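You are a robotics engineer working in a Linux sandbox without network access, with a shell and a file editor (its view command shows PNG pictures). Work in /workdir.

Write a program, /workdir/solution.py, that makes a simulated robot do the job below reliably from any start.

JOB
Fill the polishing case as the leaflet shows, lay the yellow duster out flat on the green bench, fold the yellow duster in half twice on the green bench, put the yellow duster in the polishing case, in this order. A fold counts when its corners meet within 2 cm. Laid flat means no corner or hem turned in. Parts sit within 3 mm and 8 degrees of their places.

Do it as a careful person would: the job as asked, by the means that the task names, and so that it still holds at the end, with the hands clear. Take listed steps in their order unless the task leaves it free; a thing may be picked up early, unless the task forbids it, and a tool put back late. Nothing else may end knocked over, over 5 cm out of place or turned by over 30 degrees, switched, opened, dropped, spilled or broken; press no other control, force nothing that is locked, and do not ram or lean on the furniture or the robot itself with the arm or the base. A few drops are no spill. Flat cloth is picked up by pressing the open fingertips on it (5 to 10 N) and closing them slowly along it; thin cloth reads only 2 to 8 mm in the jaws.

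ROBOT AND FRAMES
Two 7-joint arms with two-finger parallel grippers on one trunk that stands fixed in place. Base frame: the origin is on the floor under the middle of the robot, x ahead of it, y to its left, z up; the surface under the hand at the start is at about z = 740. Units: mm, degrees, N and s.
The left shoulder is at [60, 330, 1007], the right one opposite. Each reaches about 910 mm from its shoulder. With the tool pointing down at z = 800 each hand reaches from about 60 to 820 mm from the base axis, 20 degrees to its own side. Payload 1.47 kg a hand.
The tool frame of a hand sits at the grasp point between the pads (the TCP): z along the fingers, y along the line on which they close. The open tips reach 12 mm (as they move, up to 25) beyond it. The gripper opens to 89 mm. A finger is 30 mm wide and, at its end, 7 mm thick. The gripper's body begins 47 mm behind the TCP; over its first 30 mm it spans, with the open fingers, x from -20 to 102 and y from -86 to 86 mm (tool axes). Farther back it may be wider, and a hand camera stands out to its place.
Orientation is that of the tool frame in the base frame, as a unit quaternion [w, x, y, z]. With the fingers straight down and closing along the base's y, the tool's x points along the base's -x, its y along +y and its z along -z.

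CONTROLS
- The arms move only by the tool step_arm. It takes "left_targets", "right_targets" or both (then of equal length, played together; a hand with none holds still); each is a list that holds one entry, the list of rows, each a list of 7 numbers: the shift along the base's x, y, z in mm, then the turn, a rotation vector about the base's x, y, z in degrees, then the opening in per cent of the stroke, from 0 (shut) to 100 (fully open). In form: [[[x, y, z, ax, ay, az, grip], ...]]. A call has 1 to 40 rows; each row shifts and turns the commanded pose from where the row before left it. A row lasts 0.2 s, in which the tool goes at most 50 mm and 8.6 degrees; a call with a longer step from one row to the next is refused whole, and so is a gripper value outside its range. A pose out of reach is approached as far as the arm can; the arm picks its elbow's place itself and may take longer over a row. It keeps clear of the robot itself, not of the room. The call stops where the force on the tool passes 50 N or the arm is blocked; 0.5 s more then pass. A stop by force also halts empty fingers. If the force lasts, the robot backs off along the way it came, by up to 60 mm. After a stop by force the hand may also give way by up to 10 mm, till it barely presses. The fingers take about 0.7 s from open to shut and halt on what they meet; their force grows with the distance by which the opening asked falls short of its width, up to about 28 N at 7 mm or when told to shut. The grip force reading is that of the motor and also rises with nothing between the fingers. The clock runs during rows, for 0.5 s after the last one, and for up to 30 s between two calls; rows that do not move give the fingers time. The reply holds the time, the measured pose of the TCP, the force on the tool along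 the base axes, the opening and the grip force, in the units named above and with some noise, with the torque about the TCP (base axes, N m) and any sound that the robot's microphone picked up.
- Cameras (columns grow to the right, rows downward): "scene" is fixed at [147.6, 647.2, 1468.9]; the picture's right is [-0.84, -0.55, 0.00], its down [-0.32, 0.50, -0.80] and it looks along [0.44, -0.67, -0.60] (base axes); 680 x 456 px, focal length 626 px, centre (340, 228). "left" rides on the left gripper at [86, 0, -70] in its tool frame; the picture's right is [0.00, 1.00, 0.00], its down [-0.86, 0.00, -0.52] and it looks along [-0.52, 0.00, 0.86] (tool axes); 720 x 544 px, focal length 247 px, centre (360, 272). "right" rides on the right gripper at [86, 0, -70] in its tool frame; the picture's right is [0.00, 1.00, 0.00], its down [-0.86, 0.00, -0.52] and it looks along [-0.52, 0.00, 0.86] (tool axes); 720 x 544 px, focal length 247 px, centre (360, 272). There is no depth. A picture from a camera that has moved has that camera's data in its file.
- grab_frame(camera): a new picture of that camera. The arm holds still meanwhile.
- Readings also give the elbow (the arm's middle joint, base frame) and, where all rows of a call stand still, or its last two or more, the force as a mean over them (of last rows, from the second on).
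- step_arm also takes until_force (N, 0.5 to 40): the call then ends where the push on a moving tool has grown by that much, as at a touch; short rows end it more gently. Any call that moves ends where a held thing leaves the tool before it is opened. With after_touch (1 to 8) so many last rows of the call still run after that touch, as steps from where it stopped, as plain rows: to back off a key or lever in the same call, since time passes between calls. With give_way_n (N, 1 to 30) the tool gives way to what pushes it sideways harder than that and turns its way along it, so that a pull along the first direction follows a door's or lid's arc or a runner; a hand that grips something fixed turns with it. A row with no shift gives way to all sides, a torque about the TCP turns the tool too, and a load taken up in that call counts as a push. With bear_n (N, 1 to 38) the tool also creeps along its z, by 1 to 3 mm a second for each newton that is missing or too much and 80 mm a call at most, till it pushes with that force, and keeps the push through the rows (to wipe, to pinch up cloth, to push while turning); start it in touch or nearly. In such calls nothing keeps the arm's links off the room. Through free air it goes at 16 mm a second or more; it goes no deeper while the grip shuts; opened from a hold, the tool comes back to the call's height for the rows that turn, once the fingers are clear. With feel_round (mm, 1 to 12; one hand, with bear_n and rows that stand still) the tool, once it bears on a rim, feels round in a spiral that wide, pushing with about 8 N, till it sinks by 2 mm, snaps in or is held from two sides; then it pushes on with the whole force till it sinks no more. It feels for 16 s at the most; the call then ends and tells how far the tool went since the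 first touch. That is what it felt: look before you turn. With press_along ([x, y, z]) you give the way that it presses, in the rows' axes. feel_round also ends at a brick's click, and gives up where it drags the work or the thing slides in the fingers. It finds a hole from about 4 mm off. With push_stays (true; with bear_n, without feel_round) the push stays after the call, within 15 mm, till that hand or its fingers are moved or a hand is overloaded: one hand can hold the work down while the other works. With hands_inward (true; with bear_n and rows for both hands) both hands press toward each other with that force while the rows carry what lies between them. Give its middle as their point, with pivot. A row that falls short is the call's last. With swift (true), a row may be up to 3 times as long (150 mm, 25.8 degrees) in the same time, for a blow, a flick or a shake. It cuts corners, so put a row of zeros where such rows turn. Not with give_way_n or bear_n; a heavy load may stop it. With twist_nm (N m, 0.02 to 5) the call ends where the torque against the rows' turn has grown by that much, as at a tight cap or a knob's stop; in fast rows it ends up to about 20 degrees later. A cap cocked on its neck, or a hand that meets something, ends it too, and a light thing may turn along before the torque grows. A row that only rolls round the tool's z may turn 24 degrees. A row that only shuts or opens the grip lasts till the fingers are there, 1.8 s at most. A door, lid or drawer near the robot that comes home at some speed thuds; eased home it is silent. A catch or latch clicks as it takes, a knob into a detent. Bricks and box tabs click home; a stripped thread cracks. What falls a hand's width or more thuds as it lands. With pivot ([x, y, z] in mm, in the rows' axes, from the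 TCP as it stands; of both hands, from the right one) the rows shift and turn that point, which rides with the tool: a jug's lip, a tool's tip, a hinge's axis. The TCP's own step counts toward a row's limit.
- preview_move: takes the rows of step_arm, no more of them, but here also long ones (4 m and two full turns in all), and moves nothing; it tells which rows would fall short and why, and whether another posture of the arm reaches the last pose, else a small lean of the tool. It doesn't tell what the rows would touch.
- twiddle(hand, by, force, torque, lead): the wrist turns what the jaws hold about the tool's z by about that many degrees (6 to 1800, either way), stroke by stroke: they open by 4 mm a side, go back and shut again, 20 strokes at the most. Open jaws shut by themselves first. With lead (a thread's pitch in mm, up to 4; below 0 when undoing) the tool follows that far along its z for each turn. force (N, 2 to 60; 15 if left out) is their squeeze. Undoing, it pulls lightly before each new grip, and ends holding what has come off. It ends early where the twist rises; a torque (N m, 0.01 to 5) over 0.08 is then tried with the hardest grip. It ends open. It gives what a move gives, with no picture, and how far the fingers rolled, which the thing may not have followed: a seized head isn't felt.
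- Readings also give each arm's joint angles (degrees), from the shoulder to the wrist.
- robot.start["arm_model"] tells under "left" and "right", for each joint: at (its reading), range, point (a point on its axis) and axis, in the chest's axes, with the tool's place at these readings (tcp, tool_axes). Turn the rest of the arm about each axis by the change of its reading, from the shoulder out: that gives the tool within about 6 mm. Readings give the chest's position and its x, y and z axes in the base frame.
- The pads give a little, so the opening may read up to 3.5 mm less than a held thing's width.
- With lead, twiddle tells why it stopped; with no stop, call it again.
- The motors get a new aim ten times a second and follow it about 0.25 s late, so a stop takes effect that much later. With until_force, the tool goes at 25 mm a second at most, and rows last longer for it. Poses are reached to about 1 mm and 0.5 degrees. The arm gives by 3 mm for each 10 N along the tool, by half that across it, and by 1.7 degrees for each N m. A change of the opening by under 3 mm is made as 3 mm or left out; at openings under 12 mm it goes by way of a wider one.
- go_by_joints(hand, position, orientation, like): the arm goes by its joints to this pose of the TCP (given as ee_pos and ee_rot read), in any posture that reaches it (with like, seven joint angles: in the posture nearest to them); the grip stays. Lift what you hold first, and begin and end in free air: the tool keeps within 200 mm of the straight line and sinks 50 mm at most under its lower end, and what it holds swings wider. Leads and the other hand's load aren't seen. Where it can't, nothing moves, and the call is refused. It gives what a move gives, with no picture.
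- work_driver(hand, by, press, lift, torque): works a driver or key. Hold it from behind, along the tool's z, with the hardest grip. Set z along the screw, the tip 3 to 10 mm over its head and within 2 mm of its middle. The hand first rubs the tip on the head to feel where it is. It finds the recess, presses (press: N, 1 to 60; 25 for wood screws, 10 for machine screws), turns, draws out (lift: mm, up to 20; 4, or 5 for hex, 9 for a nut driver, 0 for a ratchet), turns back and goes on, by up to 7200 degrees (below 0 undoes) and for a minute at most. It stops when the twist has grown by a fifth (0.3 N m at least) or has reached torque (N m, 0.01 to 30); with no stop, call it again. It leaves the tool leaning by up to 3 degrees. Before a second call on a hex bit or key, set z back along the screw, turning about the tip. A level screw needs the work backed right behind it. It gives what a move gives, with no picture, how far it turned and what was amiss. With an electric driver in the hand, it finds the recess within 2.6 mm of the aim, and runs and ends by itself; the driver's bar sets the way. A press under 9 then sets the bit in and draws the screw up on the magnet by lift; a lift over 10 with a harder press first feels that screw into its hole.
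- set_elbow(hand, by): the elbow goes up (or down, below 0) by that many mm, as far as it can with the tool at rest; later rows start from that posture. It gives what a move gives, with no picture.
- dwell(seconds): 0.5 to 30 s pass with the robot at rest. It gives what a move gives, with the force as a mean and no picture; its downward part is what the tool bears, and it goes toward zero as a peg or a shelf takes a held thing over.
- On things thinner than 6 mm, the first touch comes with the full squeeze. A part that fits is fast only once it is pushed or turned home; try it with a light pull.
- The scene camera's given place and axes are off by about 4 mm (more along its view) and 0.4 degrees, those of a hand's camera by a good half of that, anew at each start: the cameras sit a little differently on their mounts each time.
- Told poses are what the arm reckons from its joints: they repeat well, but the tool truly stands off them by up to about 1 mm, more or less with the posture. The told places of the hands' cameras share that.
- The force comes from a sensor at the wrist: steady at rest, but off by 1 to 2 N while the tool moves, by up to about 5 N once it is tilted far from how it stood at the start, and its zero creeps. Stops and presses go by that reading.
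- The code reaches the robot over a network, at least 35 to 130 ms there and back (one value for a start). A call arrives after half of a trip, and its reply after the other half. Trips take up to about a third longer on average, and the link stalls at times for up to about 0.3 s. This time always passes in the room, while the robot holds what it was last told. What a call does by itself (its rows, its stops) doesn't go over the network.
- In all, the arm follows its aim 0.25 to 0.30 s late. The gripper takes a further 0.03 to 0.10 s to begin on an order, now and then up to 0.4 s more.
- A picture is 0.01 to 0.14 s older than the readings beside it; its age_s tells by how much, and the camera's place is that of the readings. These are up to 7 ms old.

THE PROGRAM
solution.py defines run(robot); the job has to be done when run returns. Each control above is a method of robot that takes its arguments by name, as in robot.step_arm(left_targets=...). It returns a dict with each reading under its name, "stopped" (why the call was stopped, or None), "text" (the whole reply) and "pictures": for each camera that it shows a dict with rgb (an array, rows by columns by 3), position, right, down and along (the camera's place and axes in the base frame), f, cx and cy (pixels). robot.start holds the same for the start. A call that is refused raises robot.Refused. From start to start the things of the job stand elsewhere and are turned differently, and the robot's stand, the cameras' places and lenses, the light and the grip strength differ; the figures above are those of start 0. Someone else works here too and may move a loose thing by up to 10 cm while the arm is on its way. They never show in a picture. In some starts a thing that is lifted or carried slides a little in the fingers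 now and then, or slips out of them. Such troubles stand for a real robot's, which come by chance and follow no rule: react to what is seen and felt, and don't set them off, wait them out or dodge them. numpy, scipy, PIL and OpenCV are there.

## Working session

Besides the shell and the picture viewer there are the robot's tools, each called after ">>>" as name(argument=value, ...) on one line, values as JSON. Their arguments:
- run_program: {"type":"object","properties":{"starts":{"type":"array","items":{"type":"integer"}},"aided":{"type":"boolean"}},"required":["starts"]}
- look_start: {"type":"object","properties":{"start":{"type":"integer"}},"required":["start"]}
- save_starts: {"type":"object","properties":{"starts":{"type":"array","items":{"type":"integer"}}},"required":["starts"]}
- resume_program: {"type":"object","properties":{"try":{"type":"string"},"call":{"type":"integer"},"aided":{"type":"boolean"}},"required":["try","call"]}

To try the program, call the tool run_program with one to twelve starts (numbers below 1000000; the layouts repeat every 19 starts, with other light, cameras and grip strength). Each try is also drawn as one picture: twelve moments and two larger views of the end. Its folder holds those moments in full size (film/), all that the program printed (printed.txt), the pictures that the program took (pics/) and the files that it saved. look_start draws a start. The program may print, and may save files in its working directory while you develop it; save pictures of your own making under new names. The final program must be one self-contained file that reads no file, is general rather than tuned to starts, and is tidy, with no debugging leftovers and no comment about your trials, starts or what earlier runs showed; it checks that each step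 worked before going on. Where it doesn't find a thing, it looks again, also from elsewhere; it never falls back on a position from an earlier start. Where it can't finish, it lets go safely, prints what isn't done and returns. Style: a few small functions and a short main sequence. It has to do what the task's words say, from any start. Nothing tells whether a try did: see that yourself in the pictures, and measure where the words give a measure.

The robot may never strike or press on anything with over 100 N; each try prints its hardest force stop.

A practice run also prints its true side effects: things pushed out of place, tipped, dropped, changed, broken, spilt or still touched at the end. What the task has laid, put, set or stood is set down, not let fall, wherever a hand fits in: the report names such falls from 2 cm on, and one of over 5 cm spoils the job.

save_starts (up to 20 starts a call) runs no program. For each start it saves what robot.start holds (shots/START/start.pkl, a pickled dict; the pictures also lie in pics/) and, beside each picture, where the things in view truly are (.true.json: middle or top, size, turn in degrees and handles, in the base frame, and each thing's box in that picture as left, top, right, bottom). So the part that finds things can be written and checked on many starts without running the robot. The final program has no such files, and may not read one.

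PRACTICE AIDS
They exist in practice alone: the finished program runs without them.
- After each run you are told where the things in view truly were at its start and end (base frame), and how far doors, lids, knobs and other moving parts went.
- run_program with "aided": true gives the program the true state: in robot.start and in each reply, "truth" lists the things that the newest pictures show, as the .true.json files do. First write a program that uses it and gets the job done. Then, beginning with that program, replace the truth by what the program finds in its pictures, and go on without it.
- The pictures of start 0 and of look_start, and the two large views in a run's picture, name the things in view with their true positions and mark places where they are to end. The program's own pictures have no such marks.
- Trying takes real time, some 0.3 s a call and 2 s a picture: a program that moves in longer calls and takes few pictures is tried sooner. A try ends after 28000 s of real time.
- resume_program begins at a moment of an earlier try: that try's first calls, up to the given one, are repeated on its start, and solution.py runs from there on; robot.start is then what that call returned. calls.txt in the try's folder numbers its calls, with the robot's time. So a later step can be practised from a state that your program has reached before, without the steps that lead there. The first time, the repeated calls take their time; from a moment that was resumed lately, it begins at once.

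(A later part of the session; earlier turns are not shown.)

View /workdir/dev/a.png

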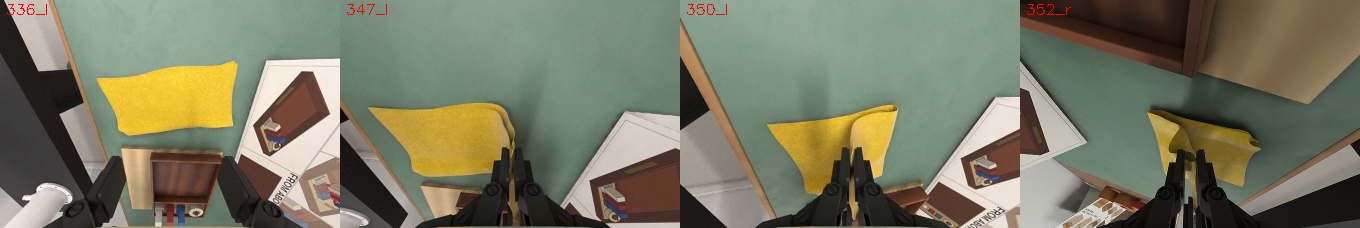

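```bash
cd /workdir; wc -l src/*; cat src/d_cloth*
```

```text
  234 src/a_core.py
   82 src/b_see.py
  245 src/c_case.py
  336 src/d_cloth.py
   54 src/e_main.py
  951 total

# ---------------------------------------------------------------- the duster

SIDE = 300.0        # the duster's edge
BITE = 48.0         # length of cloth that a pinch gathers
OFF_MIDDLE = 22.0   # the folded duster is carried this far from an edge's middle, toward its corners


class Site:
    """Where the duster is laid out (its near right corner) and where its folded strip goes (the middle)."""

    def __init__(self, rig, case):
        y = case.pose[1]
        view = rig.look_from('right', (case.front + 100, y + 130), 1040, 90)
        lane = grid((case.front + 45, y + 60), (case.front + 110, y + 300), BENCH + 8)
        taken = np.median(view.sample(tint(view, 'green'), lane), axis=0) < 0.3
        self.front, self.free_from = case.front, lane[0, taken, 1].max(initial=y + 150) + 5
        x = np.clip(case.front + 40, 285, 375)
        self.corner = np.array([x, max(self.free_from + 30, -60)])
        self.strip = np.array([max(x + 160, 475), max(self.free_from + 65, -25) + 75])


def yellow(rgb):
    """Above 0 on the duster; below 0 on the green bench, on wood and on grey things."""
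    r, g, b = np.moveaxis(rgb, -1, 0)
    return (np.minimum(r, 1.7 * g - 0.7 * r) - b) / (r + g + b + 30) - 0.09


def duster_patch(view, low, high, z=BENCH + 2):
    """The duster's silhouette within a box, as points a millimetre apart, and whether all of it shows."""
    points = grid(low, high, z)
    score = view.sample(yellow(cv2.GaussianBlur(view.rgb, (0, 0), 0.7)), points, outside=-1)
    labels, _ = ndimage.label(ndimage.binary_opening(score > 0, iterations=2))
    votes = np.bincount(labels[score > 0.06], minlength=2)[1:]
    if votes.max() < min(2500, 0.03 * score.size):
        return None, False
    patch = ndimage.binary_fill_holes(labels == votes.argmax() + 1)
    patch = ndimage.binary_dilation(patch, iterations=4, mask=patch | (score > 0))
    columns, rows = view.pixels(points[patch]).T
    height, width = view.rgb.shape[:2]
    whole = min(columns.min(), rows.min(), width - columns.max(), 0.56 * height - rows.max()) > 3
    return points[patch][:, :2], whole


def find_duster(rig, site, guess, height=450, yaw=270):
    """Look at the duster from above until all of it is in the picture."""
    others = [site.corner + (300, 400), site.corner + (150, 100), site.corner + (300, 200)]
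    for _ in range(5):
        view = rig.look_down('left', guess, height, yaw)
        patch, whole = duster_patch(view, (site.front - 25, site.free_from), site.corner + (720, 620))
        if whole:
            return patch
        if patch is None and not others:
            break
        guess = others.pop() if patch is None else (patch.min(0) + patch.max(0)) / 2
        height = min(height + 50, 520)
    raise Trouble('the duster is not to be seen')


def corners_of(patch):
    """The four corners of a silhouette, anticlockwise from the near right one."""
    hull = cv2.approxPolyDP(cv2.convexHull(patch.astype(np.float32)), 3, True)[:, 0].astype(float)
    bulk = [np.mean(np.linalg.norm(patch - p, axis=1) < 25) * len(patch) / (np.pi * 25 ** 2) for p in hull]

    def merit(pick):
        return cv2.contourArea(hull[list(pick)].astype(np.float32)) * (1 - np.mean([bulk[i] for i in pick]))

    if len(hull) < 4:
        raise Trouble('the duster shows no four corners')
    corners = hull[list(max(itertools.combinations(range(len(hull)), 4), key=merit))]
    return np.roll(corners, -corners.sum(1).argmin(), axis=0)


def inside(patch, corner):
    """A spot for the fingertips just inside a corner."""
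    return corner + 28 * unit(patch[np.linalg.norm(patch - corner, axis=1) < 35].mean(0) - corner)


def edge_along(patch, start, direction, width=12):
    """The silhouette's last point on the line from start in that direction."""
    offsets = np.empty((0, 2)) if patch is None else patch - start
    lane = offsets[np.abs(offsets @ left_of(direction)) < width] @ direction
    if not len(lane):
        raise Trouble('the duster has lost its shape')
    return start + direction * np.sort(lane)[-min(len(lane), 6)]


def slide(rig, strokes):
    """Press the shut fingertips on the cloth and draw it from one spot to another."""
    rig.move({h: [pose(a, 860, REST[h][3], gap=0), pose(a, BENCH + 4)] for h, (a, _) in strokes.items()})
    rig.press(strokes, 4)
    rig.move({h: [pose(b)] for h, (_, b) in strokes.items()}, speed=12, bear_n=4)
    rig.rise(strokes, 860)


def lay_flat(rig, site):
    """Draw the corners out to those of a square until the duster covers all of it. Returns its silhouette."""
    square = site.corner + np.array([(0, 0), (SIDE, 0), (SIDE, SIDE), (0, SIDE)])
    spots = square + 20 * np.array([(1, 1), (-1, 1), (-1, -1), (1, -1)])
    guess = site.corner + (330, 350)
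    for _ in range(12):
        patch = find_duster(rig, site, guess)
        corners = corners_of(patch)
        off = np.linalg.norm(corners - square, axis=1)
        sides = np.linalg.norm(corners - np.roll(corners, 1, axis=0), axis=1)
        if off.max() < 14 and sides.min() > SIDE - 10 and len(patch) > 0.955 * SIDE ** 2:
            return patch
        grips = np.array([inside(patch, c) for c in corners])
        goals = np.where(off[:, None] < 25, grips + square - corners, spots)
        if np.linalg.norm(grips[0] - SHOULDER['right']) > 670:
            slide(rig, {'left': (grips[0], spots[0] + (60, 40))})
            guess = spots[0] + (170, 150)
            continue
        left, right = (3, 0) if off[[0, 3]].max() > min(15, off[[1, 2]].max()) else (2, 1)
        slide(rig, {'left': (grips[left], goals[left]), 'right': (grips[right], goals[right])})
        park(rig, 'right')
        guess = square.mean(0)
    raise Trouble('the duster does not lie flat')


def measure_flat(rig, site, patch):
    """The flat duster's silhouette, freed of the left camera's offset by two opposite looks."""
    one, other = (find_duster(rig, site, patch.mean(0), 400, yaw) for yaw in (90, 270))
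    rig.calibrate('left', 90, one.mean(0), other.mean(0))
    return other + (one.mean(0) - other.mean(0)) / 2


def check_size(patch, length, width, slack=32):
    sides = sorted(cv2.minAreaRect(patch.astype(np.float32))[1])
    if np.abs(np.subtract(sides, (width, length))).max() > slack or len(patch) < 0.85 * length * width:
        raise Trouble(f'the duster measures {sides[1]:.0f} by {sides[0]:.0f} mm')


def closing(start, slip=0.0, until=15, step=6, steepest=5):
    """Waypoints on which the jaws close slowly from this pose; the hand goes `slip` mm along its closing line."""
    gaps = [*np.arange(start[6] - step, until, -step)] + [0, 0, 0] * (until <= 15)
    along = left_of(toward(start[3])) * slip / start[6]
    tilts = [np.clip(start[5] * (start[6] + 7) / (g + 7), -steepest, steepest) for g in gaps]
    return [pose(start[:2] + along * (start[6] - g), KEEP, start[3], start[4], t, g) for g, t in zip(gaps, tilts)]


def pinch(rig, starts, force, slips=None):
    """Set the open fingertips on the cloth, press and gather it between them. Returns the jaws' gaps."""
    rig.move({h: [pose(p, BENCH + 50, *p[3:]), pose(p, BENCH + 3 + 0.26 * p[4], *p[3:])] for h, p in starts.items()})
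    rig.press(starts, force)
    rig.move({h: closing(p, slips[h] if slips else 0) for h, p in starts.items()}, bear_n=force)
    return [rig.gap(h) for h in starts]


def together(rig, *stages, **options):
    """Move both hands; each stage is a pair of poses, left and right."""
    return rig.move(dict(zip(HANDS, zip(*stages))), **options)


def fold_first(rig, site):
    """Lift the flat duster by its middle line, turn it, and lay it down with the fold toward the case."""
    patch = measure_flat(rig, site, lay_flat(rig, site))
    corners = corners_of(patch)
    ends = (corners[2] + corners[3]) / 2, (corners[0] + corners[1]) / 2
    line = unit(ends[0] - ends[1])
    ends = edge_along(patch, ends[0], line) - 19 * line, edge_along(patch, ends[1], -line) + 19 * line
    middle, half = (ends[0] + ends[1]) / 2, np.linalg.norm(ends[0] - ends[1]) / 2

    def hands(xy, z, angle, gap=KEEP, tilt=0):
        return [pose(xy + side * half * toward(angle), z, angle + 180, 0, tilt * (side < 0), gap) for side in (1, -1)]

    start, angle = heading(line), 8.0
    across = -left_of(toward(angle))
    crease = site.strip + 75 * across
    hang = crease - 230 * across
    for hand, over in zip(HANDS, hands(middle, 940, start)):
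        rig.unwind(hand, over)
    together(rig, hands(middle, 900, start, BITE))
    if not all(1 < gap < 3.6 for gap in pinch(rig, dict(zip(HANDS, hands(middle, BENCH, start, BITE))), 7)):
        raise Trouble('the pinch did not raise one clean ridge')
    together(rig, *[hands(middle + (hang - middle) * k, 905, start + (angle - start) * k)
                    for k in np.linspace(0, 1, 6)], speed=20)
    together(rig, *[hands(crease - across * s, z, angle, tilt=tilt) for s, z, tilt in
                    ((230, 905, 0), (230, 892, 0), (120, 870, 0), (30, 800, -20), (0, 758, -25))], speed=30)
    together(rig, hands(crease, 758, angle, 40, -25), speed=15)
    together(rig, hands(crease + across * 15, 820, angle, tilt=-15), speed=30)
    together(rig, [pose(site.strip + (60, 130), 960, 270), pose(site.strip + (-100, -150), 960, 100)])


def layer_left_behind(view):
    """Whether cloth shows beyond the left hand's fingers, which have lifted the strip's end and moved on."""
    column = int(view.centre[0]) + 25
    return np.sum(yellow(view.rgb[150:330, column:column + 90]) > 0.06) > 100


def fold_second(rig, site, bite=56, short=46):
    """Take the strip's far end, both layers, and lay it over on the near end."""
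    patch = find_duster(rig, site, site.strip, 300)
    check_size(patch, SIDE, SIDE / 2)
    corners = corners_of(patch)
    way = unit(corners[3] - corners[2])
    across = left_of(way)
    width = (edge_along(patch, corners[2] + way * 30, across) - corners[2]) @ across
    lanes = {'left': 25, 'right': width - 22}
    far = {h: edge_along(patch, corners[2] + across * lanes[h], -way, 15) for h in HANDS}
    near = {h: edge_along(patch, corners[3] + across * lanes[h], way) for h in HANDS}
    probe(rig, 'b0', corners, far['left'], near['left'], far['right'], near['right'])
    yaw = {'left': heading(across), 'right': heading(-across)}
    lean, ahead = {'left': 0, 'right': 10}, {'left': -1, 'right': 1}

    def hands(share, z, tilt, more=0.0, gap=KEEP, spread=5, aside=0):
        """Poses at that share of the way, `more` mm further on, pointing back by tilt."""
        return [pose(far[h] + (near[h] - far[h]) * share + way * more + across * aside, z,
                     yaw[h], lean[h] + spread, -tilt * ahead[h], gap) for h in HANDS]

    starts = dict(zip(HANDS, hands(0, BENCH, 0, bite / 2 - 3, bite, 0)))
    starts['left'][5] = -1.9
    for hand, p in starts.items():
        rig.unwind(hand, pose(p[:2] - toward(p[3]) * 100, 940, p[3]))
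    rig.move({h: [pose(p[:2] - toward(p[3]) * 40, 860, *p[3:])] for h, p in starts.items()})
    slips = {h: ahead[h] * bite / 2 for h in HANDS}
    if pinch(rig, starts, 11, slips)[0] > 9:    # a short upper layer wedges the jaws: undo that and take more of it
        rig.go('left', *closing(starts['left'], slips['left'])[-4::-1], bear_n=11)
        pinch(rig, {'left': starts['left'] + np.pad(6 * way, (0, 5))}, 11, slips)
    together(rig, hands(0, 790, 0, bite + 8), hands(0.32, 830, 0), speed=12)
    probe(rig, 'lift2')
    if not 1 < rig.gap('left') < 9 or rig.gap('right') < 1 or layer_left_behind(rig.look('left')):
        together(rig, hands(0, 775, 0, 45), hands(0, 750, 0, 25), hands(0, 750, 0, 25, 40), hands(0, 790, 0, 0), speed=10)
        together(rig, hands(0, 790, 0, 80, 0), hands(0, 745, 0, 80), hands(0, 745, 0, -10), hands(0, 860, 0), speed=12)
        raise Trouble('the hands do not hold both layers')
    together(rig, hands(0.5, 843, 5), hands(0.68, 820, 12), hands(0.76, 796, 17), speed=12)
    seen = {h: duster_patch(rig.look(h), near[h] - 70, near[h] + 70)[0] for h in HANDS}     # the lower half may have slid
    probe(rig, 'mid')
    sideways = (edge_along(seen['left'], near['left'] - way * 15, -across) - near['left']) @ across + lanes['left']
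    for hand in HANDS:
        onward = (edge_along(seen[hand], near[hand], way) - near[hand]) @ way
        note('near', hand, onward, sideways)
        near[hand] += way * np.clip(onward * (1.4 if hand == 'left' else 1), -20, 20) + across * np.clip(sideways, -12, 12)
    together(rig, hands(1, 761, 22, -short), speed=12)
    probe(rig, 'b')
    together(rig, hands(1, 761, 22, -short, 40), hands(1, 808, 8, 30 - short), speed=8)
    together(rig, hands(1, 825, 0, -30, 0), speed=30)
    probe(rig, 'let2')
    together(rig, hands(1, 780, 0, -56, aside=-8), hands(1, 744, 0, -12, aside=-8), speed=8)    # pat the corners down
    rig.rise(HANDS, 860)
    probe(rig, 'pat')
    rig.go('right', pose(near['right'] + across * 100, 900, yaw['right']))
    park(rig, 'right')
    park(rig, 'left')


def bench_corner(rig, site):
    """The near left corner of the green top."""
    corner = np.array([site.front, site.corner[1] + 500])
    for _ in range(5):
        view = rig.look_from('left', corner + (70, -30), 950, 270)
        points = grid(corner - (40, 200), corner + (100, 55), BENCH)
        green = view.sample(tint(view, 'green'), points) > 0.4
        guess, corner = corner, np.array([points[green.mean(1) > 0.2, 0, 0].min(initial=corner[0] + 100),
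                                          points[0, green.mean(0) > 0.4, 1].max(initial=corner[1] - 200)])
        if np.linalg.norm(corner - guess) < 25:
            return corner
    raise Trouble('the end of the bench is not to be seen')


def shove(rig, hand, start, goal):
    """Press the open fingertips on the folded duster and slide all its layers from one pose to another."""
    rig.go(hand, pose(start, start[2] + 80, start[3], gap=70), pose(start, start[2] + 3), stay(), stay())
    force = 5 + float(np.clip(rig.force(hand)[2], 0, 5))       # the sensor's zero creeps
    rig.go(hand, *[stay()] * 6, bear_n=force)
    rig.go(hand, pose(goal, yaw=goal[3]), speed=20, bear_n=force)
    rig.rise([hand], 860)


def hang_over(rig, site, goal):
    """Slide the folded duster till the middle of its open left edge is at the goal. Returns where that is."""
    guess = site.strip - (70, 0)
    for slack in range(6, 16, 2):
        patch = find_duster(rig, site, guess, 300)
        check_size(patch, SIDE / 2, SIDE / 2)
        corners = corners_of(patch)
        out = unit(corners[2] + corners[3] - corners[0] - corners[1])
        edge = edge_along(patch, corners.mean(0), out, 40)
        note('edge', edge - goal, heading(out))
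        if np.linalg.norm(edge - goal) < slack + 3 and abs(heading(out) - 90) < slack:
            return edge
        shove(rig, 'left', pose(edge - 62 * out, BENCH, heading(-out)), pose(goal - (0, 62), yaw=270))
        guess = goal - (0, 75)
    raise Trouble('the folded duster does not slide to the end of the bench')


def slanted(xy, z, tilt, gap=KEEP, yaw=180):
    """A pose that points to the right and down, with the hand's body swung toward the robot."""
    return pose(xy, z, yaw, -24, tilt, gap)


def take_packet(rig, site):
    """Let the folded duster stand out over the bench's end, take all its layers by their faces and lift it."""
    corner = bench_corner(rig, site)
    edge = hang_over(rig, site, corner + (73, 38))
    grip = np.array([edge[0] - OFF_MIDDLE, corner[1] + 10])
    rig.unwind('left', slanted(grip + (-35, 80), 860, 50))
    rig.go('left', slanted(grip + (-22, 50), BENCH + 5, 82, 60), stay(), speed=30)
    if rig.go('left', slanted(grip, BENCH - 2, 82), until_force=8):
        raise Trouble('there is no room beside the bench')
    rig.go('left', *[stay(gap) for gap in (45, 30, 15, 0, 0)])
    probe(rig, 'shut')
    if not 2 < rig.gap('left') < 8:
        rig.go('left', stay(60), stay(), slanted(grip + (-22, 50), BENCH + 5, 82))
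        raise Trouble('the fingers did not get the folded duster')
    rig.go('left', slanted(grip, 770, 70), slanted(grip + (5, -20), 840, 50), slanted(grip + (40, -45), 920, 42), speed=15)
    rig.go('left', slanted((480, min(grip[1] - 100, 300)), 920, 42), speed=30)      # wide of the shoulder


def put_in_case(rig, case):
    """Trail the hanging packet out over the compartment's floor, and draw the fingers off it."""
    def over(left, height, gap=KEEP):
        return slanted(case.at(5 - OFF_MIDDLE, -48 - left), FLOOR + height, 42, gap, case.pose[3])

    rig.go('left', over(-40, 185), speed=30)
    rig.go('left', over(-54, 155), over(-46, 122), over(-16, 88), over(15, 52), over(35, 28), over(45, 16), speed=12)
    probe(rig, 'laid')
    rig.go('left', over(41, 21, 16), over(41, 21), over(79, 51), over(95, 120), speed=8)
    park(rig, 'left')


def check_in_case(rig, case):
    """See that the duster lies within the compartment; if not, slide it toward the middle."""
    middle = case.at(0, -48)
    for _ in range(3):
        view = rig.look_from('right', case.at(0, -20), 950, 90)
        patch, _ = duster_patch(view, middle - 200, middle + 200, FLOOR + 4)
        if patch is None:
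            break
        off = (patch.min(0) + patch.max(0)) / 2 - middle
        note('in case', patch.min(0) - middle, patch.max(0) - middle)
        if np.abs(patch - middle).max() < 98:
            return
        start = middle + np.clip(off, -35, 35) / 2
        shove(rig, 'right', pose(start, FLOOR, 90), pose(start - np.clip(off, -60, 60), yaw=90))
    raise Trouble('the duster does not lie within the case')
```

```bash
cd /workdir; cat src/a_core* src/e_main*; cat dev/t.sh dev/b.sh
```

```text
"""Fill the polishing case, lay the duster flat, fold it twice and put it in the case.

Lengths are in mm and angles in degrees, in the base frame. A hand's pose is that of the point
between its shut fingertips. At yaw 0 the hand's camera is on the robot's side; lean tips the hand
toward its camera, tilt turns it so that one finger stands lower than the other.
"""
import itertools

import cv2
import numpy as np
from scipy import ndimage, optimize
from scipy.spatial.transform import Rotation

BENCH = 740.0       # height of the bench top
TIP = 24.0          # shut fingertips beyond the TCP
OPEN = 88.8         # widest gap of the jaws
HANDS = ('left', 'right')
SHOULDER = {'left': np.array([60.0, 330.0]), 'right': np.array([60.0, -330.0])}
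KEEP = np.nan       # in a pose: leave this value as it is


class Trouble(Exception):
    """A step did not come out as it should."""


# ---------------------------------------------------------------- geometry

def unit(v):
    return np.asarray(v, float) / np.linalg.norm(v)


def heading(v):
    return np.degrees(np.arctan2(v[1], v[0]))


def toward(angle):
    return np.array([np.cos(np.radians(angle)), np.sin(np.radians(angle))])


def left_of(v):
    return np.array([-v[1], v[0]])


def pose(xy=(KEEP, KEEP), z=KEEP, yaw=KEEP, lean=0.0, tilt=0.0, gap=KEEP):
    return np.array([xy[0], xy[1], z, yaw, lean, tilt, gap], float)


def stay(gap=KEEP):
    return pose(lean=KEEP, tilt=KEEP, gap=gap)


def attitude(p):
    return Rotation.from_euler('ZXY', [p[3], p[5], 180 - p[4]], degrees=True)


def pose_of(point, turn, gap=KEEP):
    yaw, tilt, lean = (turn * Rotation.from_euler('y', 180, degrees=True)).as_euler('ZXY', degrees=True)
    return pose(point, point[2], yaw, -lean, tilt, gap)


def place(points, p):
    """Points given in a pose's own axes (z down, y along the closing line), in the base frame."""
    return p[:3] + attitude(p).apply(np.array(points, float))


def offset(p, shift=(0, 0, 0), spin=0.0, gap=KEEP):
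    """The pose shifted along its own axes and spun round its own z."""
    return pose_of(place(shift, p), attitude(p) * Rotation.from_euler('z', spin, degrees=True), gap)


def carried(p, before, after):
    """Where p gets to when it is fixed to something that goes from one pose to another."""
    turn = attitude(after) * attitude(before).inv()
    return pose_of(after[:3] + turn.apply(p[:3] - before[:3]), turn * attitude(p))


def tcp(p):
    return place([0, 0, -TIP], p)


def wrist_yaw(hand, xy, yaw):
    """The same yaw, counted so that the wrist never rolls through its end stop."""
    stop = heading(xy - SHOULDER[hand])
    return stop + (yaw - stop) % 360


# ---------------------------------------------------------------- robot

class View:
    """A hand camera's picture with its geometry. The gripper's white body, at its foot, sets the colours right."""

    def __init__(self, picture, error=(0, 0, 0)):
        rgb = np.asarray(picture['rgb'], np.float32)
        body = rgb[-30:-2, 130:-130].reshape(-1, 3)
        white = np.median(body[body.max(1) <= max(244, np.percentile(body.max(1), 5))], axis=0)     # unclipped pixels
        self.rgb = rgb * (white[1] / white)
        self.axes = np.array([picture[k] for k in ('right', 'down', 'along')], float)
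        self.origin = np.array(picture['position'], float) - error
        self.focal, self.centre = picture['f'], np.array([picture['cx'], picture['cy']]) - 0.5

    def pixels(self, points):
        local = (np.asarray(points, float) - self.origin) @ self.axes.T
        return local[..., :2] / np.maximum(local[..., 2:], 1) * self.focal + self.centre

    def on_level(self, pixels, z):
        """Where these pixels' rays meet the level z."""
        local = (np.asarray(pixels, float) - self.centre) / self.focal
        rays = local @ self.axes[:2] + self.axes[2]
        return self.origin[:2] + rays[..., :2] * (z - self.origin[2]) / np.minimum(rays[..., 2:], -1e-3)

    def sample(self, image, points, outside=0):
        """The image's values at a grid of points in space."""
        where = self.pixels(points).astype(np.float32)
        return cv2.remap(image, where[..., 0], where[..., 1], cv2.INTER_LINEAR, borderValue=[outside] * 3)


def grid(low, high, z, step=1.0):
    xs, ys = (np.arange(a, b, step) for a, b in zip(low, high))
    return np.stack(np.meshgrid(xs, ys, [z], indexing='ij'), -1)[:, :, 0]


class Rig:
    """The two arms, driven by poses."""

    def __init__(self, robot):
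        self.robot, self.state = robot, robot.start
        self.asked = {h: self.gap(h) for h in HANDS}
        self.camera_error = {h: np.zeros(3) for h in HANDS}      # in the tool's axes

    def gap(self, hand):
        return self.state[hand + '_finger_gap']

    def force(self, hand):
        return np.array(self.state[hand + '_force'])

    def at(self, hand):
        turn = Rotation.from_quat(np.roll(self.state[hand + '_ee_rot'], -1))
        p = pose_of(self.state[hand + '_ee_pos'] + turn.apply([0, 0, TIP]), turn, self.asked[hand])
        p[3] = wrist_yaw(hand, p[:2], p[3])
        return p

    def path(self, ways, speed):
        """For each hand the poses, row by row, through its waypoints; the hands keep in step."""
        path = {h: [self.at(h)] for h in ways}
        for goals in zip(*ways.values()):
            legs = {}
            for hand, goal in zip(ways, goals):
                start = path[hand][-1]
                goal = np.where(np.isnan(goal), start, goal)
                goal[3] = wrist_yaw(hand, goal[:2], goal[3])
                legs[hand] = start, goal
            count = int(max(max(np.linalg.norm(b[:3] - a[:3]) / speed, np.linalg.norm(b[3:6] - a[3:6]) / 7.5)
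                            for a, b in legs.values())) + 1
            for hand, (a, b) in legs.items():
                path[hand] += [np.append(a[:6] + (b - a)[:6] * (k + 1) / count, b[6]) for k in range(count)]
        return path

    def play(self, path, **options):
        rows = {h: [[*(tcp(b) - tcp(a)), *(attitude(b) * attitude(a).inv()).as_rotvec(degrees=True),
                     np.clip(100 * b[6] / OPEN, 0, 100)] for a, b in zip(p, p[1:])] for h, p in path.items()}
        for first in range(0, max(map(len, rows.values())), 40):
            part = {h + '_targets': [np.array(r[first:first + 40]).tolist()] for h, r in rows.items()}
            self.state = self.robot.step_arm(**part, **options)
            if self.state['stopped']:
                break
        self.asked.update({h: p[-1][6] for h, p in path.items()})
        return self.state['stopped']

    def move(self, ways, speed=40.0, **options):
        """Move the hands through their waypoints, at most `speed` mm a row. Returns why it stopped.

        A slow move goes on once more after a stop by a force that does not last.
        """
        path = self.path(ways, speed)
        stopped = self.play(path, **options)
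        if stopped and 'force' in stopped and speed <= 30 and not options:
            done = np.argmin(sum(np.linalg.norm((p[:-1] - self.at(h))[:, :6], axis=1) for h, p in path.items()))
            stopped = self.play(self.path({h: p[done + 1:] for h, p in path.items()}, speed))
        missed = [h for h, p in path.items() if np.linalg.norm(self.at(h)[:3] - p[-1][:3]) > 25]
        if missed and not options:
            raise Trouble(f'the {missed[0]} hand did not get there: {stopped or "out of reach"}')
        return stopped

    def go(self, hand, *way, **options):
        return self.move({hand: way}, **options)

    def press(self, hands, force):
        self.move({h: [stay()] * 3 for h in hands}, bear_n=force)

    def rise(self, hands, z):
        self.move({h: [pose(z=max(z, self.at(h)[2]), lean=KEEP, tilt=KEEP)] for h in hands})

    def unwind(self, hand, goal):
        """Go to a pose by the joints, into the plain elbow-up posture."""
        side = 1 if hand == 'right' else -1
        azimuth = heading(goal[:2] - SHOULDER[hand])
        like = [side * azimuth, 10, 0, 110, 0, 65, side * (180 - (goal[3] - azimuth) % 360)]
        self.state = self.robot.go_by_joints(hand=hand, position=tcp(goal).tolist(), like=np.array(like).tolist(),
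                                             orientation=np.roll(attitude(goal).as_quat(), 1).tolist())

    def look(self, hand):
        self.go(hand, stay(), stay(), stay())
        picture = self.robot.grab_frame(camera=hand)['pictures'][hand]
        return View(picture, attitude(self.at(hand)).apply(self.camera_error[hand]))

    def look_from(self, hand, xy, z, yaw):
        """A picture with the camera straight over xy and the fingertips at z."""
        self.rise([hand], z)
        self.go(hand, pose(xy + 86 * toward(yaw), KEEP, yaw), pose(z=z))
        return self.look(hand)

    def calibrate(self, hand, yaw, seen, seen_opposite, height_error=0.0):
        """Learn the camera's offset from one point's place as seen at this yaw and at the opposite one."""
        error = np.append((seen - seen_opposite) / 2, height_error)
        self.camera_error[hand] += attitude(pose(yaw=yaw)).inv().apply(error)

    def look_down(self, hand, xy, height, yaw):
        """A picture from that height over the bench, with xy in the part that the fingers leave free."""
        spot = xy + toward(yaw) * (86 - 0.22 * height)
        reach = spot - SHOULDER[hand]
        spot = SHOULDER[hand] + unit(reach) * min(np.linalg.norm(reach), 560)
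        self.go(hand, pose(spot, BENCH + height - 70 - TIP, yaw, gap=OPEN))
        return self.look(hand)


REST = {'left': pose((420, 400), 1000, 270, gap=OPEN), 'right': pose((360, -520), 1000, 90, gap=OPEN)}


def park(rig, hand):
    """Take the hand as near to its rest as the arm's posture allows, and from there into the plain posture."""
    rig.rise([hand], 900)
    rig.play(rig.path({hand: [REST[hand]]}, 40))
    rig.unwind(hand, REST[hand])



# ---------------------------------------------------------------- the job

def let_go(rig):
    """Lower whatever is still held, open the hands and take them clear."""
    for hand in HANDS:
        try:
            if rig.asked[hand] == 0 and rig.gap(hand) > 1:
                rig.go(hand, pose(z=BENCH + 12, lean=KEEP, tilt=KEEP), until_force=4)
            rig.go(hand, stay(rig.gap(hand) + 25), stay())
            rig.rise([hand], 940)
        except (Trouble, rig.robot.Refused):
            continue


def attempt(step, rig, *things):
    """Do a step that checks itself, and begin it anew where it goes wrong."""
    for _ in range(3):
        try:
            return step(rig, *things)
        except Trouble as e:
            note('TROUBLE', e)
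            let_go(rig)
            for hand in HANDS:
                park(rig, hand)
    return step(rig, *things)


def run(robot):
    rig = Rig(robot)
    steps = ['fill the case', 'lay the duster flat', 'fold it twice', 'put it in the case']
    try:
        for hand in HANDS:
            rig.unwind(hand, REST[hand])
        case = attempt(Case, rig)
        attempt(fill_case, rig, case)
        steps.pop(0)
        site = Site(rig, case)
        park(rig, 'right')
        lay_flat(rig, site)
        steps.pop(0)
        attempt(fold_first, rig, site)
        attempt(fold_second, rig, site)
        steps.pop(0)
        case.measure(rig, rig.look_from('right', case.at(*PLACES['red']), OVER, 90))
        park(rig, 'right')
        attempt(take_packet, rig, site)
        put_in_case(rig, case)
        check_in_case(rig, case)
        park(rig, 'right')
    except (Trouble, robot.Refused) as trouble:
        let_go(rig)
        print(f'Not done: {", ".join(steps)} ({trouble})')
#!/bin/bash
# tidy build
cd /workdir; cat src/a_core.py src/b_see.py src/c_case.py src/d_cloth.py src/e_main.py | sed -E '/^\s*(note|probe|delta)\(/d; s/except Trouble as e:/except Trouble:/' > solution.py; python3 -m py_compile solution.py && ls -d runs/* | tail -1
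#!/bin/bash
cd /workdir; cat src/a_core.py src/b_see.py src/c_case.py src/d_cloth.py src/e_main.py dev/hook.py dev/wrap.py dev/fake.py $@ > solution.py; python3 -m py_compile solution.py && ls -d runs/* | tail -1
```

```bash
cd /workdir; cat src/b_see.py src/c_case.py; cat dev/e32.py; cat dev/e35.py
```

```text
# ---------------------------------------------------------------- seeing

def tint(view, name):
    """A picture that runs from 0 to 1 as the view takes on that colour."""
    r, g, b = np.moveaxis(np.log(cv2.GaussianBlur(view.rgb, (0, 0), 0.7) + 4), -1, 0)
    pale = b - 4.53 - 1.5 * np.maximum(r - b - 0.04, 0) - 2 * np.maximum(g - r - 0.03, 0)
    score = {'red': (r - g - 0.42) / 0.3,
             'blue': (b - g - 0.08) / 0.3,
             'white': pale / 0.75,
             'cream': (pale + 0.1) / 0.55,
             'brown': (r - g - 0.12) / 0.12,
             'green': (g - r - 0.05) / 0.12}[name]
    return np.clip(score, 0, 1)


def box(x, y, size, middle=(0, 0)):
    """Distance outside a rectangle; below 0 within it."""
    return np.maximum(np.abs(x - middle[0]) - size[0] / 2, np.abs(y - middle[1]) - size[1] / 2)


def ring(inner, outer):
    return lambda x, y: np.abs(np.hypot(x, y) - (inner + outer) / 2) - (outer - inner) / 2


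def match(view, marks, reach, low, high, z, step, yaws):
    """Where within a box on the level z the marks, a shape for each colour, stand out most: (contrast, pose)."""
    rim = reach // step
    points = grid(np.subtract(low, rim * step), np.add(high, rim * step), z, step)
    pictures = {colour: view.sample(tint(view, colour), points) for colour in marks}
    x, y = step * np.mgrid[-rim:rim + 1, -rim:rim + 1]
    found = []
    for yaw in yaws:
        (c, s), contrast = toward(yaw), 1.0
        for colour, shape in marks.items():
            distance = shape(-c * x - s * y, c * y - s * x)
            body, border = distance < 0, (distance > 0) & (distance < 3 + 2 * step)
            kernel = np.float32(body / body.sum() - border / border.sum())
            contrast = np.minimum(contrast, cv2.matchTemplate(pictures[colour], kernel, cv2.TM_CCORR))
        i, j = np.unravel_index(contrast.argmax(), contrast.shape)
        found.append((contrast[i, j], pose(points[i + rim, j + rim], z, yaw)))
    return max(found, key=lambda f: f[0])


def loop(*corners):
    """A closed outline as points 3 mm apart."""
    ends = zip(corners, corners[1:] + corners[:1])
    sides = [np.linspace(a, b, int(np.linalg.norm(np.subtract(b, a)) / 3), endpoint=False) for a, b in ends]
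    return np.vstack(sides + [corners[:1]])


def rectangle(size, middle=(0, 0), z=0):
    return loop(*[(middle[0] + i * size[0] / 2, middle[1] + j * size[1] / 2, z)
                  for i, j in ((1, 1), (-1, 1), (-1, -1), (1, -1))])


def circle(radius):
    return np.insert(radius * toward(np.linspace(0, 360, 49)).T, 2, 0, axis=1)


def fit(views, outlines, start, spans):
    """The pose, within about spans of start, that lays the outlines on the views' edges: (their strength, pose)."""
    pieces = np.vstack([np.stack([o[:-1], o[1:]], 1) for o in outlines]).reshape(-1, 3)
    slopes = [np.gradient(cv2.GaussianBlur(np.sqrt(v.rgb), (0, 0), 1.0), axis=(1, 0)) for v in views]
    moves = np.eye(len(spans), 7)[np.nonzero(spans)] * np.pad(spans, (0, 7 - len(spans)))

    def misfit(amounts):
        points, total = place(pieces, start + amounts @ moves), 0.0
        for view, slope in zip(views, slopes):
            ends = view.pixels(points).reshape(-1, 2, 2)
            run, middle = ends[:, 1] - ends[:, 0], ends.mean(1)[None].astype(np.float32)
            run /= np.linalg.norm(run, axis=1, keepdims=True) + 1e-9
            gx, gy = (cv2.remap(g, middle, None, cv2.INTER_LINEAR)[0] for g in slope)
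            total -= np.sqrt(np.linalg.norm(gx * run[:, 1:] - gy * run[:, :1], axis=1) + 0.05).mean()
        return total

    trials = np.random.default_rng(0).triangular(-1, 0, 1, (2000, len(moves)))
    simplex = np.eye(len(moves) + 1, len(moves), -1) / 6
    fits = [optimize.minimize(misfit, t, method='Nelder-Mead', options=dict(initial_simplex=t + simplex, xatol=0.005))
            for t in sorted(trials, key=misfit)[:12]]
    best = min(fits, key=lambda f: f.fun)
    return -best.fun / len(views), start + best.x @ moves

# ---------------------------------------------------------------- the case and its parts

RIM, INLAY, FLOOR = 784.0, 774.0, 758.0     # heights of the case's rim, the parts' inlay and the empty compartment
PLACES = {'blue': (4.5, 98), 'red': (-36, 98), 'white': (-76.5, 98), 'wheel': (62, 98)}
CASE = [rectangle((208, 300)), rectangle((196, 90), (0, 99)), rectangle((196, 192), (0, -48)),
        *[rectangle((32, 40), PLACES[name], -3) for name in ('blue', 'red', 'white')]]
UPRIGHT, WHEEL = (22, 30, 62), (54, 54, 20)
BAR_SIZES = [UPRIGHT, (62, 30, 22), (62, 22, 30)]
LEVELS = BENCH, BENCH + 12, INLAY, INLAY + 16       # bench, board, inlay, the sockets' tops
OVER = 880.0                    # fingertips at this height carry a part clear over the others


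class Case:
    """The case's pose (x away from the robot, y to the right) and the x of the bench's front edge."""

    def __init__(self, rig):
        self.find(rig)
        spot = self.at(*PLACES['red'])
        one, other = (fit([rig.look_from('right', spot, OVER, yaw)], CASE, self.pose, (8, 8, 8, 1.5))[1] for yaw in (270, 90))
        rig.calibrate('right', 270, one[:2], other[:2], (one[2] + other[2]) / 2 - RIM)
        self.pose = pose((one[:2] + other[:2]) / 2, RIM, other[3])
        note('calibrated', one, other, rig.camera_error['right'])

    def at(self, x, y):
        return place((x, y, 0), self.pose)[:2]

    def find(self, rig):
        def wood(x, y):
            return np.maximum(box(x, y, (208, 300)), -box(x, y, (196, 90), (0, 99)))

        for xy in (560, -270), (640, -350), (480, -100), (560, -500):
            view = rig.look_from('right', xy, 1120, 180)
            contrast, self.pose = match(view, {'brown': wood}, 200, (300, -600), (750, 50), RIM, 3, range(140, 221, 2))
            strength, self.pose = fit([view], CASE, self.pose, (14, 14, 0, 6))
            lane = grid(self.pose[:2] + (-400, 170), self.pose[:2] + (-100, 380), BENCH)
            beyond = np.median(view.sample(tint(view, 'green'), lane), axis=1) < 0.4
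            note('case', contrast, strength, self.pose)
            if contrast > 0.4 and strength > 0.8 and beyond.any():
                self.front = lane[beyond][:, 0, 0].max()
                return
        raise Trouble('the case is not to be seen')

    def measure(self, rig, view):
        """Take the case's pose anew from a close picture. False if the case had gone and had to be sought."""
        strength, found = fit([view], CASE, self.pose, (8, 8, 3, 2))
        note('measure', strength, found, found - self.pose)
        there = strength > 0.55 and np.linalg.norm(found[:2] - self.pose[:2]) < 6
        if there:
            self.pose = pose(found, RIM, found[3])
        else:
            self.find(rig)
        return there


class Part:
    """A bar or the wheel; its pose is that of its top face's middle."""

    def __init__(self, name, size, where):
        self.name, self.size, self.pose = name, size, where
        self.upright = size in (UPRIGHT, WHEEL)

    def top(self):
        if self.name == 'wheel':
            return [circle(27), circle(13.5)]
        return [rectangle(np.subtract(self.size[:2], 0.4))]

    def seat(self, case):
        return pose(case.at(*PLACES[self.name]), INLAY + self.size[2], case.pose[3])

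    def seated(self, case):
        off = self.pose - self.seat(case)
        return self.upright and np.linalg.norm(off[:2]) < 3.5 and abs(off[2]) < 7


def sight(view, name, low, high, step):
    """The likeliest place of a part within a box: (contrast, part)."""
    found = []
    for size, base in itertools.product([WHEEL] if name == 'wheel' else BAR_SIZES, LEVELS):
        if name == 'wheel':
            marks, yaws = {'cream': ring(13.5, 27), 'brown': ring(6.5, 13.5)}, [180]
        else:
            marks, yaws = {name: lambda x, y: box(x, y, size)}, range(90, 270, 10)
        contrast, where = match(view, marks, 44, low, high, base + size[2], step, yaws)
        found.append((contrast, Part(name, size, where)))
    return max(found, key=lambda f: f[0] - 0.1 * f[1].upright)      # a lying bar's end looks like an upright one


def inspect(rig, case, name, xy):
    """Measure a part from straight above; None if it is not near xy."""
    low, high = np.maximum(xy - 65, (case.front + 8, -np.inf)), xy + 65
    for _ in range(3):
        view = rig.look_from('right', xy, OVER, 90)
        contrast, part = sight(view, name, low, high, 1)
        off, xy = np.linalg.norm(part.pose[:2] - xy), part.pose[:2]
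        note('inspect', name, contrast, off, part.size)
        if contrast < 0.4:
            break
        if off < 9 and name == 'wheel':
            views = [view, rig.look_from('right', xy - (0, 80), OVER, 90)]
            _, top = fit(views, part.top(), part.pose, (5, 5, 16, 0, 28, 28))
            slant = (place((0, 0, 10), top) - top[:3])[:2]
            part.upright = np.linalg.norm(slant) < 1.2
            part.pose = pose(top[:2] + slant * (not part.upright), top[2], heading(slant))
            return part
        if off < 9 and contrast > 0.56:
            _, part.pose = fit([view], part.top(), part.pose, (3, 3, 16, 8))
            return part
    return None


def survey(rig, case, names):
    """Look over the bench, from one place after another, until all these parts are found."""
    parts, y = {}, case.pose[1]
    for camera in (20, -230), (20, 20), (230, -200), (230, 60), (20, -420), (230, -420), (20, 220):
        view = rig.look_from('right', (case.front + camera[0], y + camera[1]), 1040, 90)
        low, high = (case.front + 8, y + camera[1] - 110), (min(case.pose[0] + 98, case.front + camera[0] + 150), y + camera[1] + 230)
        for name in [n for n in names if n not in parts]:
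            contrast, part = sight(view, name, low, high, 2)
            note('survey', name, contrast, part.pose)
            part = contrast > 0.3 and inspect(rig, case, name, part.pose[:2])
            if part:
                parts[name] = part
        if len(parts) == len(names):
            return parts
    raise Trouble(f'not to be seen: {", ".join(n for n in names if n not in parts)}')


def best_grip(part, around):
    """The grip with room round the fingers: the hand's pose, and whether the part can go in when held so."""
    grips = []
    for spin in range(0, 360, 180 if not part.upright else 15 if part.name == 'wheel' else 90):
        width = part.size[1 if spin % 180 == 0 else 0]
        hold = offset(part.pose, (0, 0, min(26, 0.65 * part.size[2])), spin, width + 12)
        x, y, z = attitude(hold).inv().apply(around - hold[:3]).T
        room = np.max([np.abs(x) - 15, np.abs(y) - hold[6] / 2 - 7 + 0.35 * z, z], axis=0).min()
        roll = abs((hold[3] - heading(hold[:2] - SHOULDER['right'])) % 360 - 180)
        ready = part.upright and width == part.size[1]
        if roll < 155:
            grips.append((min(room, 8) + 7 * ready - roll / 100, hold, ready))
    return max(grips, key=lambda g: g[0])[1:]


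def way_in(part, around, case):
    """How far the part can go away from the bench's edge without meeting anything."""
    x, y = (around[:, :2] - part.pose[:2]).T
    return max(0, np.min(x[(x > 0) & (np.abs(y) < 32)] - 34, initial=case.front + 90 - part.pose[0]))


def take(rig, hold, inward=0.0):
    """Come in along the fingers, grip, and lift away from the bench's edge. Returns the hand's pose at the grip."""
    near = offset(hold, (0, 0, -34), gap=hold[6])
    rig.go('right', pose(near, OVER, near[3], gap=hold[6]), near, stay())
    if rig.go('right', hold, until_force=8):
        note('touched', rig.at('right') - hold)
        rig.go('right', offset(rig.at('right'), (0, 0, -2)))
    rig.go('right', stay(0), stay(), stay())
    gripped = rig.at('right')
    note('shut', rig.gap('right'))
    if abs(rig.gap('right') - (hold[6] - 12)) > 7:
        release(rig)
        raise Trouble('the fingers did not shut on the part')
    rig.go('right', *[pose(gripped[:2] + (x, 0), z, *gripped[3:6])
                      for x, z in ((0, gripped[2] + 8), (inward, gripped[2] + 20), (inward, OVER))])
    if rig.gap('right') < 10:
        raise Trouble('the part has slipped')
    return gripped


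def release(rig):
    rig.go('right', stay(rig.gap('right') + 12), stay())
    rig.rise(['right'], OVER)


def set_down(rig, spot, lean=0.0):
    """Lower what the hand holds till it touches the bench, and let go."""
    rig.rise(['right'], OVER)
    rig.go('right', pose(spot, OVER, 180, lean), pose(z=BENCH + 70, lean=lean), stay(), stay())
    rig.go('right', pose(z=BENCH + 3, lean=lean), until_force=4)
    note('set down', rig.at('right'))
    release(rig)


def stand_up(rig, spot, width):
    """Take the bar that lies at this spot slantwise by its near end, and swing it upright."""
    take(rig, pose(spot - (12, 0), BENCH + 14, 180, -50, gap=width + 12))
    set_down(rig, spot, 40)


def insert(rig, case, part, gripped):
    """Bring the held part over its place and push it home."""
    for _ in range(3):
        home = carried(gripped, part.pose, part.seat(case))
        rig.go('right', pose(home, OVER, *home[3:]))
        if case.measure(rig, rig.look('right')):
            break
    note('held', held_error(rig, part, gripped), rig.gap('right'))
    home = carried(gripped, part.pose, part.seat(case))
    rig.go('right', pose(home, home[2] + (44 if part.name == 'wheel' else 28), *home[3:]), stay(), stay())
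    rig.go('right', pose(home, home[2] - 9, *home[3:]), until_force=10)
    note('down', rig.at('right')[:3] - home[:3])
    if rig.at('right')[2] > home[2] + 6:
        rig.go('right', stay(), stay(), bear_n=12, feel_round=4)
        note('felt', rig.at('right')[:3] - home[:3])
    if rig.at('right')[2] > home[2] + 6 or rig.gap('right') < 10:
        raise Trouble('the part does not go in')
    release(rig)


def fit_part(rig, case, parts, name):
    """Bring one part to its place; after each go, look where it is."""
    clearing = np.array([max(case.front + 130, 410), min(case.pose[1] - 290, -580)])     # wide of the shoulder
    for _ in range(8):
        part = parts[name] = inspect(rig, case, name, parts[name].pose[:2]) or survey(rig, case, [name])[name]
        note(name, part.size, part.pose, part.pose[:3] - truth(name))
        if part.seated(case):
            return
        around = np.vstack([place(np.vstack(CASE), case.pose)] + [place(p.top()[0], p.pose) for p in parts.values() if p is not part])
        hold, ready = best_grip(part, around)
        note('grip', ready, hold)
        part.pose[3] = hold[3]
        try:
            gripped = take(rig, hold, way_in(part, around, case))
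            if ready:
                insert(rig, case, part, gripped)
                part.pose = part.seat(case)
            else:
                part.pose[:2] = clearing
                set_down(rig, clearing)
                if part.size not in (UPRIGHT, WHEEL):
                    stand_up(rig, clearing, part.size[1])
                    park(rig, 'right')
        except Trouble as e:
            note('TROUBLE', e)
            if rig.asked['right'] == 0 and rig.gap('right') > 10:
                part.pose[:2] = clearing
                set_down(rig, clearing)
            park(rig, 'right')
    raise Trouble(f'the {name} part is not in its place')


def fill_case(rig, case):
    parts = survey(rig, case, PLACES)
    for name in [*PLACES] * 2:      # the second round finds what a later part has disturbed
        fit_part(rig, case, parts, name)
import json,numpy as np,cv2
src=''.join(open('src/%s.py'%n).read() for n in ('a_core','b_see','c_case','d_cloth'))
exec(src)
def V(f):
    j=json.load(open(f.replace('.png','.json'))); j['rgb']=cv2.imread(f)[...,::-1]
    if 'f' not in j: print(j.keys())
    return View(j)
out=[]
for a,b in (('203_start315/pics/324_left','203_start315/pics/340_right'),('204_start314/pics/254_left','204_start314/pics/270_right')):
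    v=V('runs/'+a+'.png'); patch,_=duster_patch(v,(250,-200),(750,300)); corners=corners_of(patch)
    way = unit(corners[3] - corners[2]); across = left_of(way)
    width = (edge_along(patch, corners[2] + way * 30, across) - corners[2]) @ across
    near=edge_along(patch, corners[3] + across * (width-22), way); print(corners,width,near)
    w=V('runs/'+b+'.png'); pts=grid(near-70,near+70,BENCH+2)
    score = w.sample(yellow(cv2.GaussianBlur(w.rgb, (0, 0), 0.7)), pts, outside=-1)
    print((score>0).sum(),(score>0.06).sum())
    out+=[v.sample(v.rgb,pts),w.sample(w.rgb,pts),np.dstack([(score>0)*128+(score>0.06)*127]*3)]
cv2.imwrite('dev/a.png',cv2.resize(np.hstack(out).clip(0,255).astype(np.uint8)[...,::-1],None,fx=1.6,fy=1.6))
import json,numpy as np,glob,re,sys
def f(v): return ','.join('%d'%x for x in np.round(v))
for d in sorted(glob.glob('runs/%s_*'%sys.argv[1])):
    s=int(d.split('start')[1])
    Pr={}
    for l in open(d+'/probes.txt'):
        p=json.loads(l); Pr[p[0]]=p
    if 'pat' not in Pr: continue
    cor=np.array(Pr['b0'][5]); u=(cor[2]-cor[3])/np.linalg.norm(cor[2]-cor[3]); R=np.array([[u[0],u[1],0],[-u[1],u[0],0],[0,0,1]])
    C={k:np.array(p[1])@R.T for k,p in Pr.items()}; H={k:np.array(p[2][:3])@R.T for k,p in Pr.items() if len(p)>2}
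    n=open(d+'/notes.txt').read(); L=re.findall(r'near left (\S+) (\S+)',n)[-1]; Rr=re.findall(r'near right (\S+)',n)[-1]
    c0=C['b0']; far=np.append(Pr['b0'][6],0)@R.T
    top=lambda k:(C[k][2:].mean(0)-C[k][:2].mean(0))
    print(s,'T1-B1',f((c0[0]-c0[1])[:2]),'T2-B2',f((c0[3]-c0[2])[:2]),'B2-far',f((c0[2]-far)[:2]),'| held',f(C['lift2'][2]-H['lift2']),f(C['lift2'][3]-H['lift2']),'g',f(Pr['lift2'][4]),'| T1 mid',f((C['mid'][0]-c0[0])[:2]),'seen',f([-float(L[0]),-float(L[1]),-float(Rr)]),'end',f((C['pat'][0]-c0[0])[:2]),'| b',f(top('b')),'let',f(top('let2')),'pat',f(top('pat')[:2]))
    near=np.append(Pr['b0'][7],0)@R.T; hr={k:np.array(p[3][:3])@R.T for k,p in Pr.items() if len(p)>2}
    print('      near-T1',f((near-c0[0])[:2]),'far-B2',f((far-c0[2])[:2]),'hand-T1',f(H['b']-C['b'][0]),'B2-hand',f(C['b'][2]-H['b']),'T2-hand',f(C['b'][3]-H['b']),'final B2,T2-hand',f((C['pat'][2]-H['b'])[:2]),f((C['pat'][3]-H['b'])[:2]),'R-L',f(hr['b']-H['b']),'T1 b',f((C['b'][0]-c0[0])[:2]),'T1-B1',f((C['pat'][0]-C['pat'][1])[:2]))
```

```bash
cd /workdir; ls runs/206_start331/; tail -20 runs/206_start331/printed.txt; ls runs/206_start331/pics | tail; cat runs/206_start331/pics/352_right.json
```

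```text
calls.txt
film
film.png
joints.txt
notes.txt
pics
printed.txt
probes.txt
solution.py
TROUBLE the duster has lost its shape
TROUBLE the duster measures 173 by 158 mm
TROUBLE the duster measures 173 by 158 mm
Not done: fold it twice, put it in the case (the duster measures 173 by 158 mm)
352_right.json
352_right.png
353_left.json
353_left.png
369_left.json
369_left.png
382_left.json
382_left.png
396_left.json
396_left.png
{"position": [433.6, -148.6, 861.8], "right": [-0.9505, -0.1056, -0.2921], "down": [-0.286, 0.6649, 0.69], "along": [0.1213, 0.7394, -0.6622], "f": 246.7, "cx": 360.0, "cy": 272.0, "age_s": 0.027}
```

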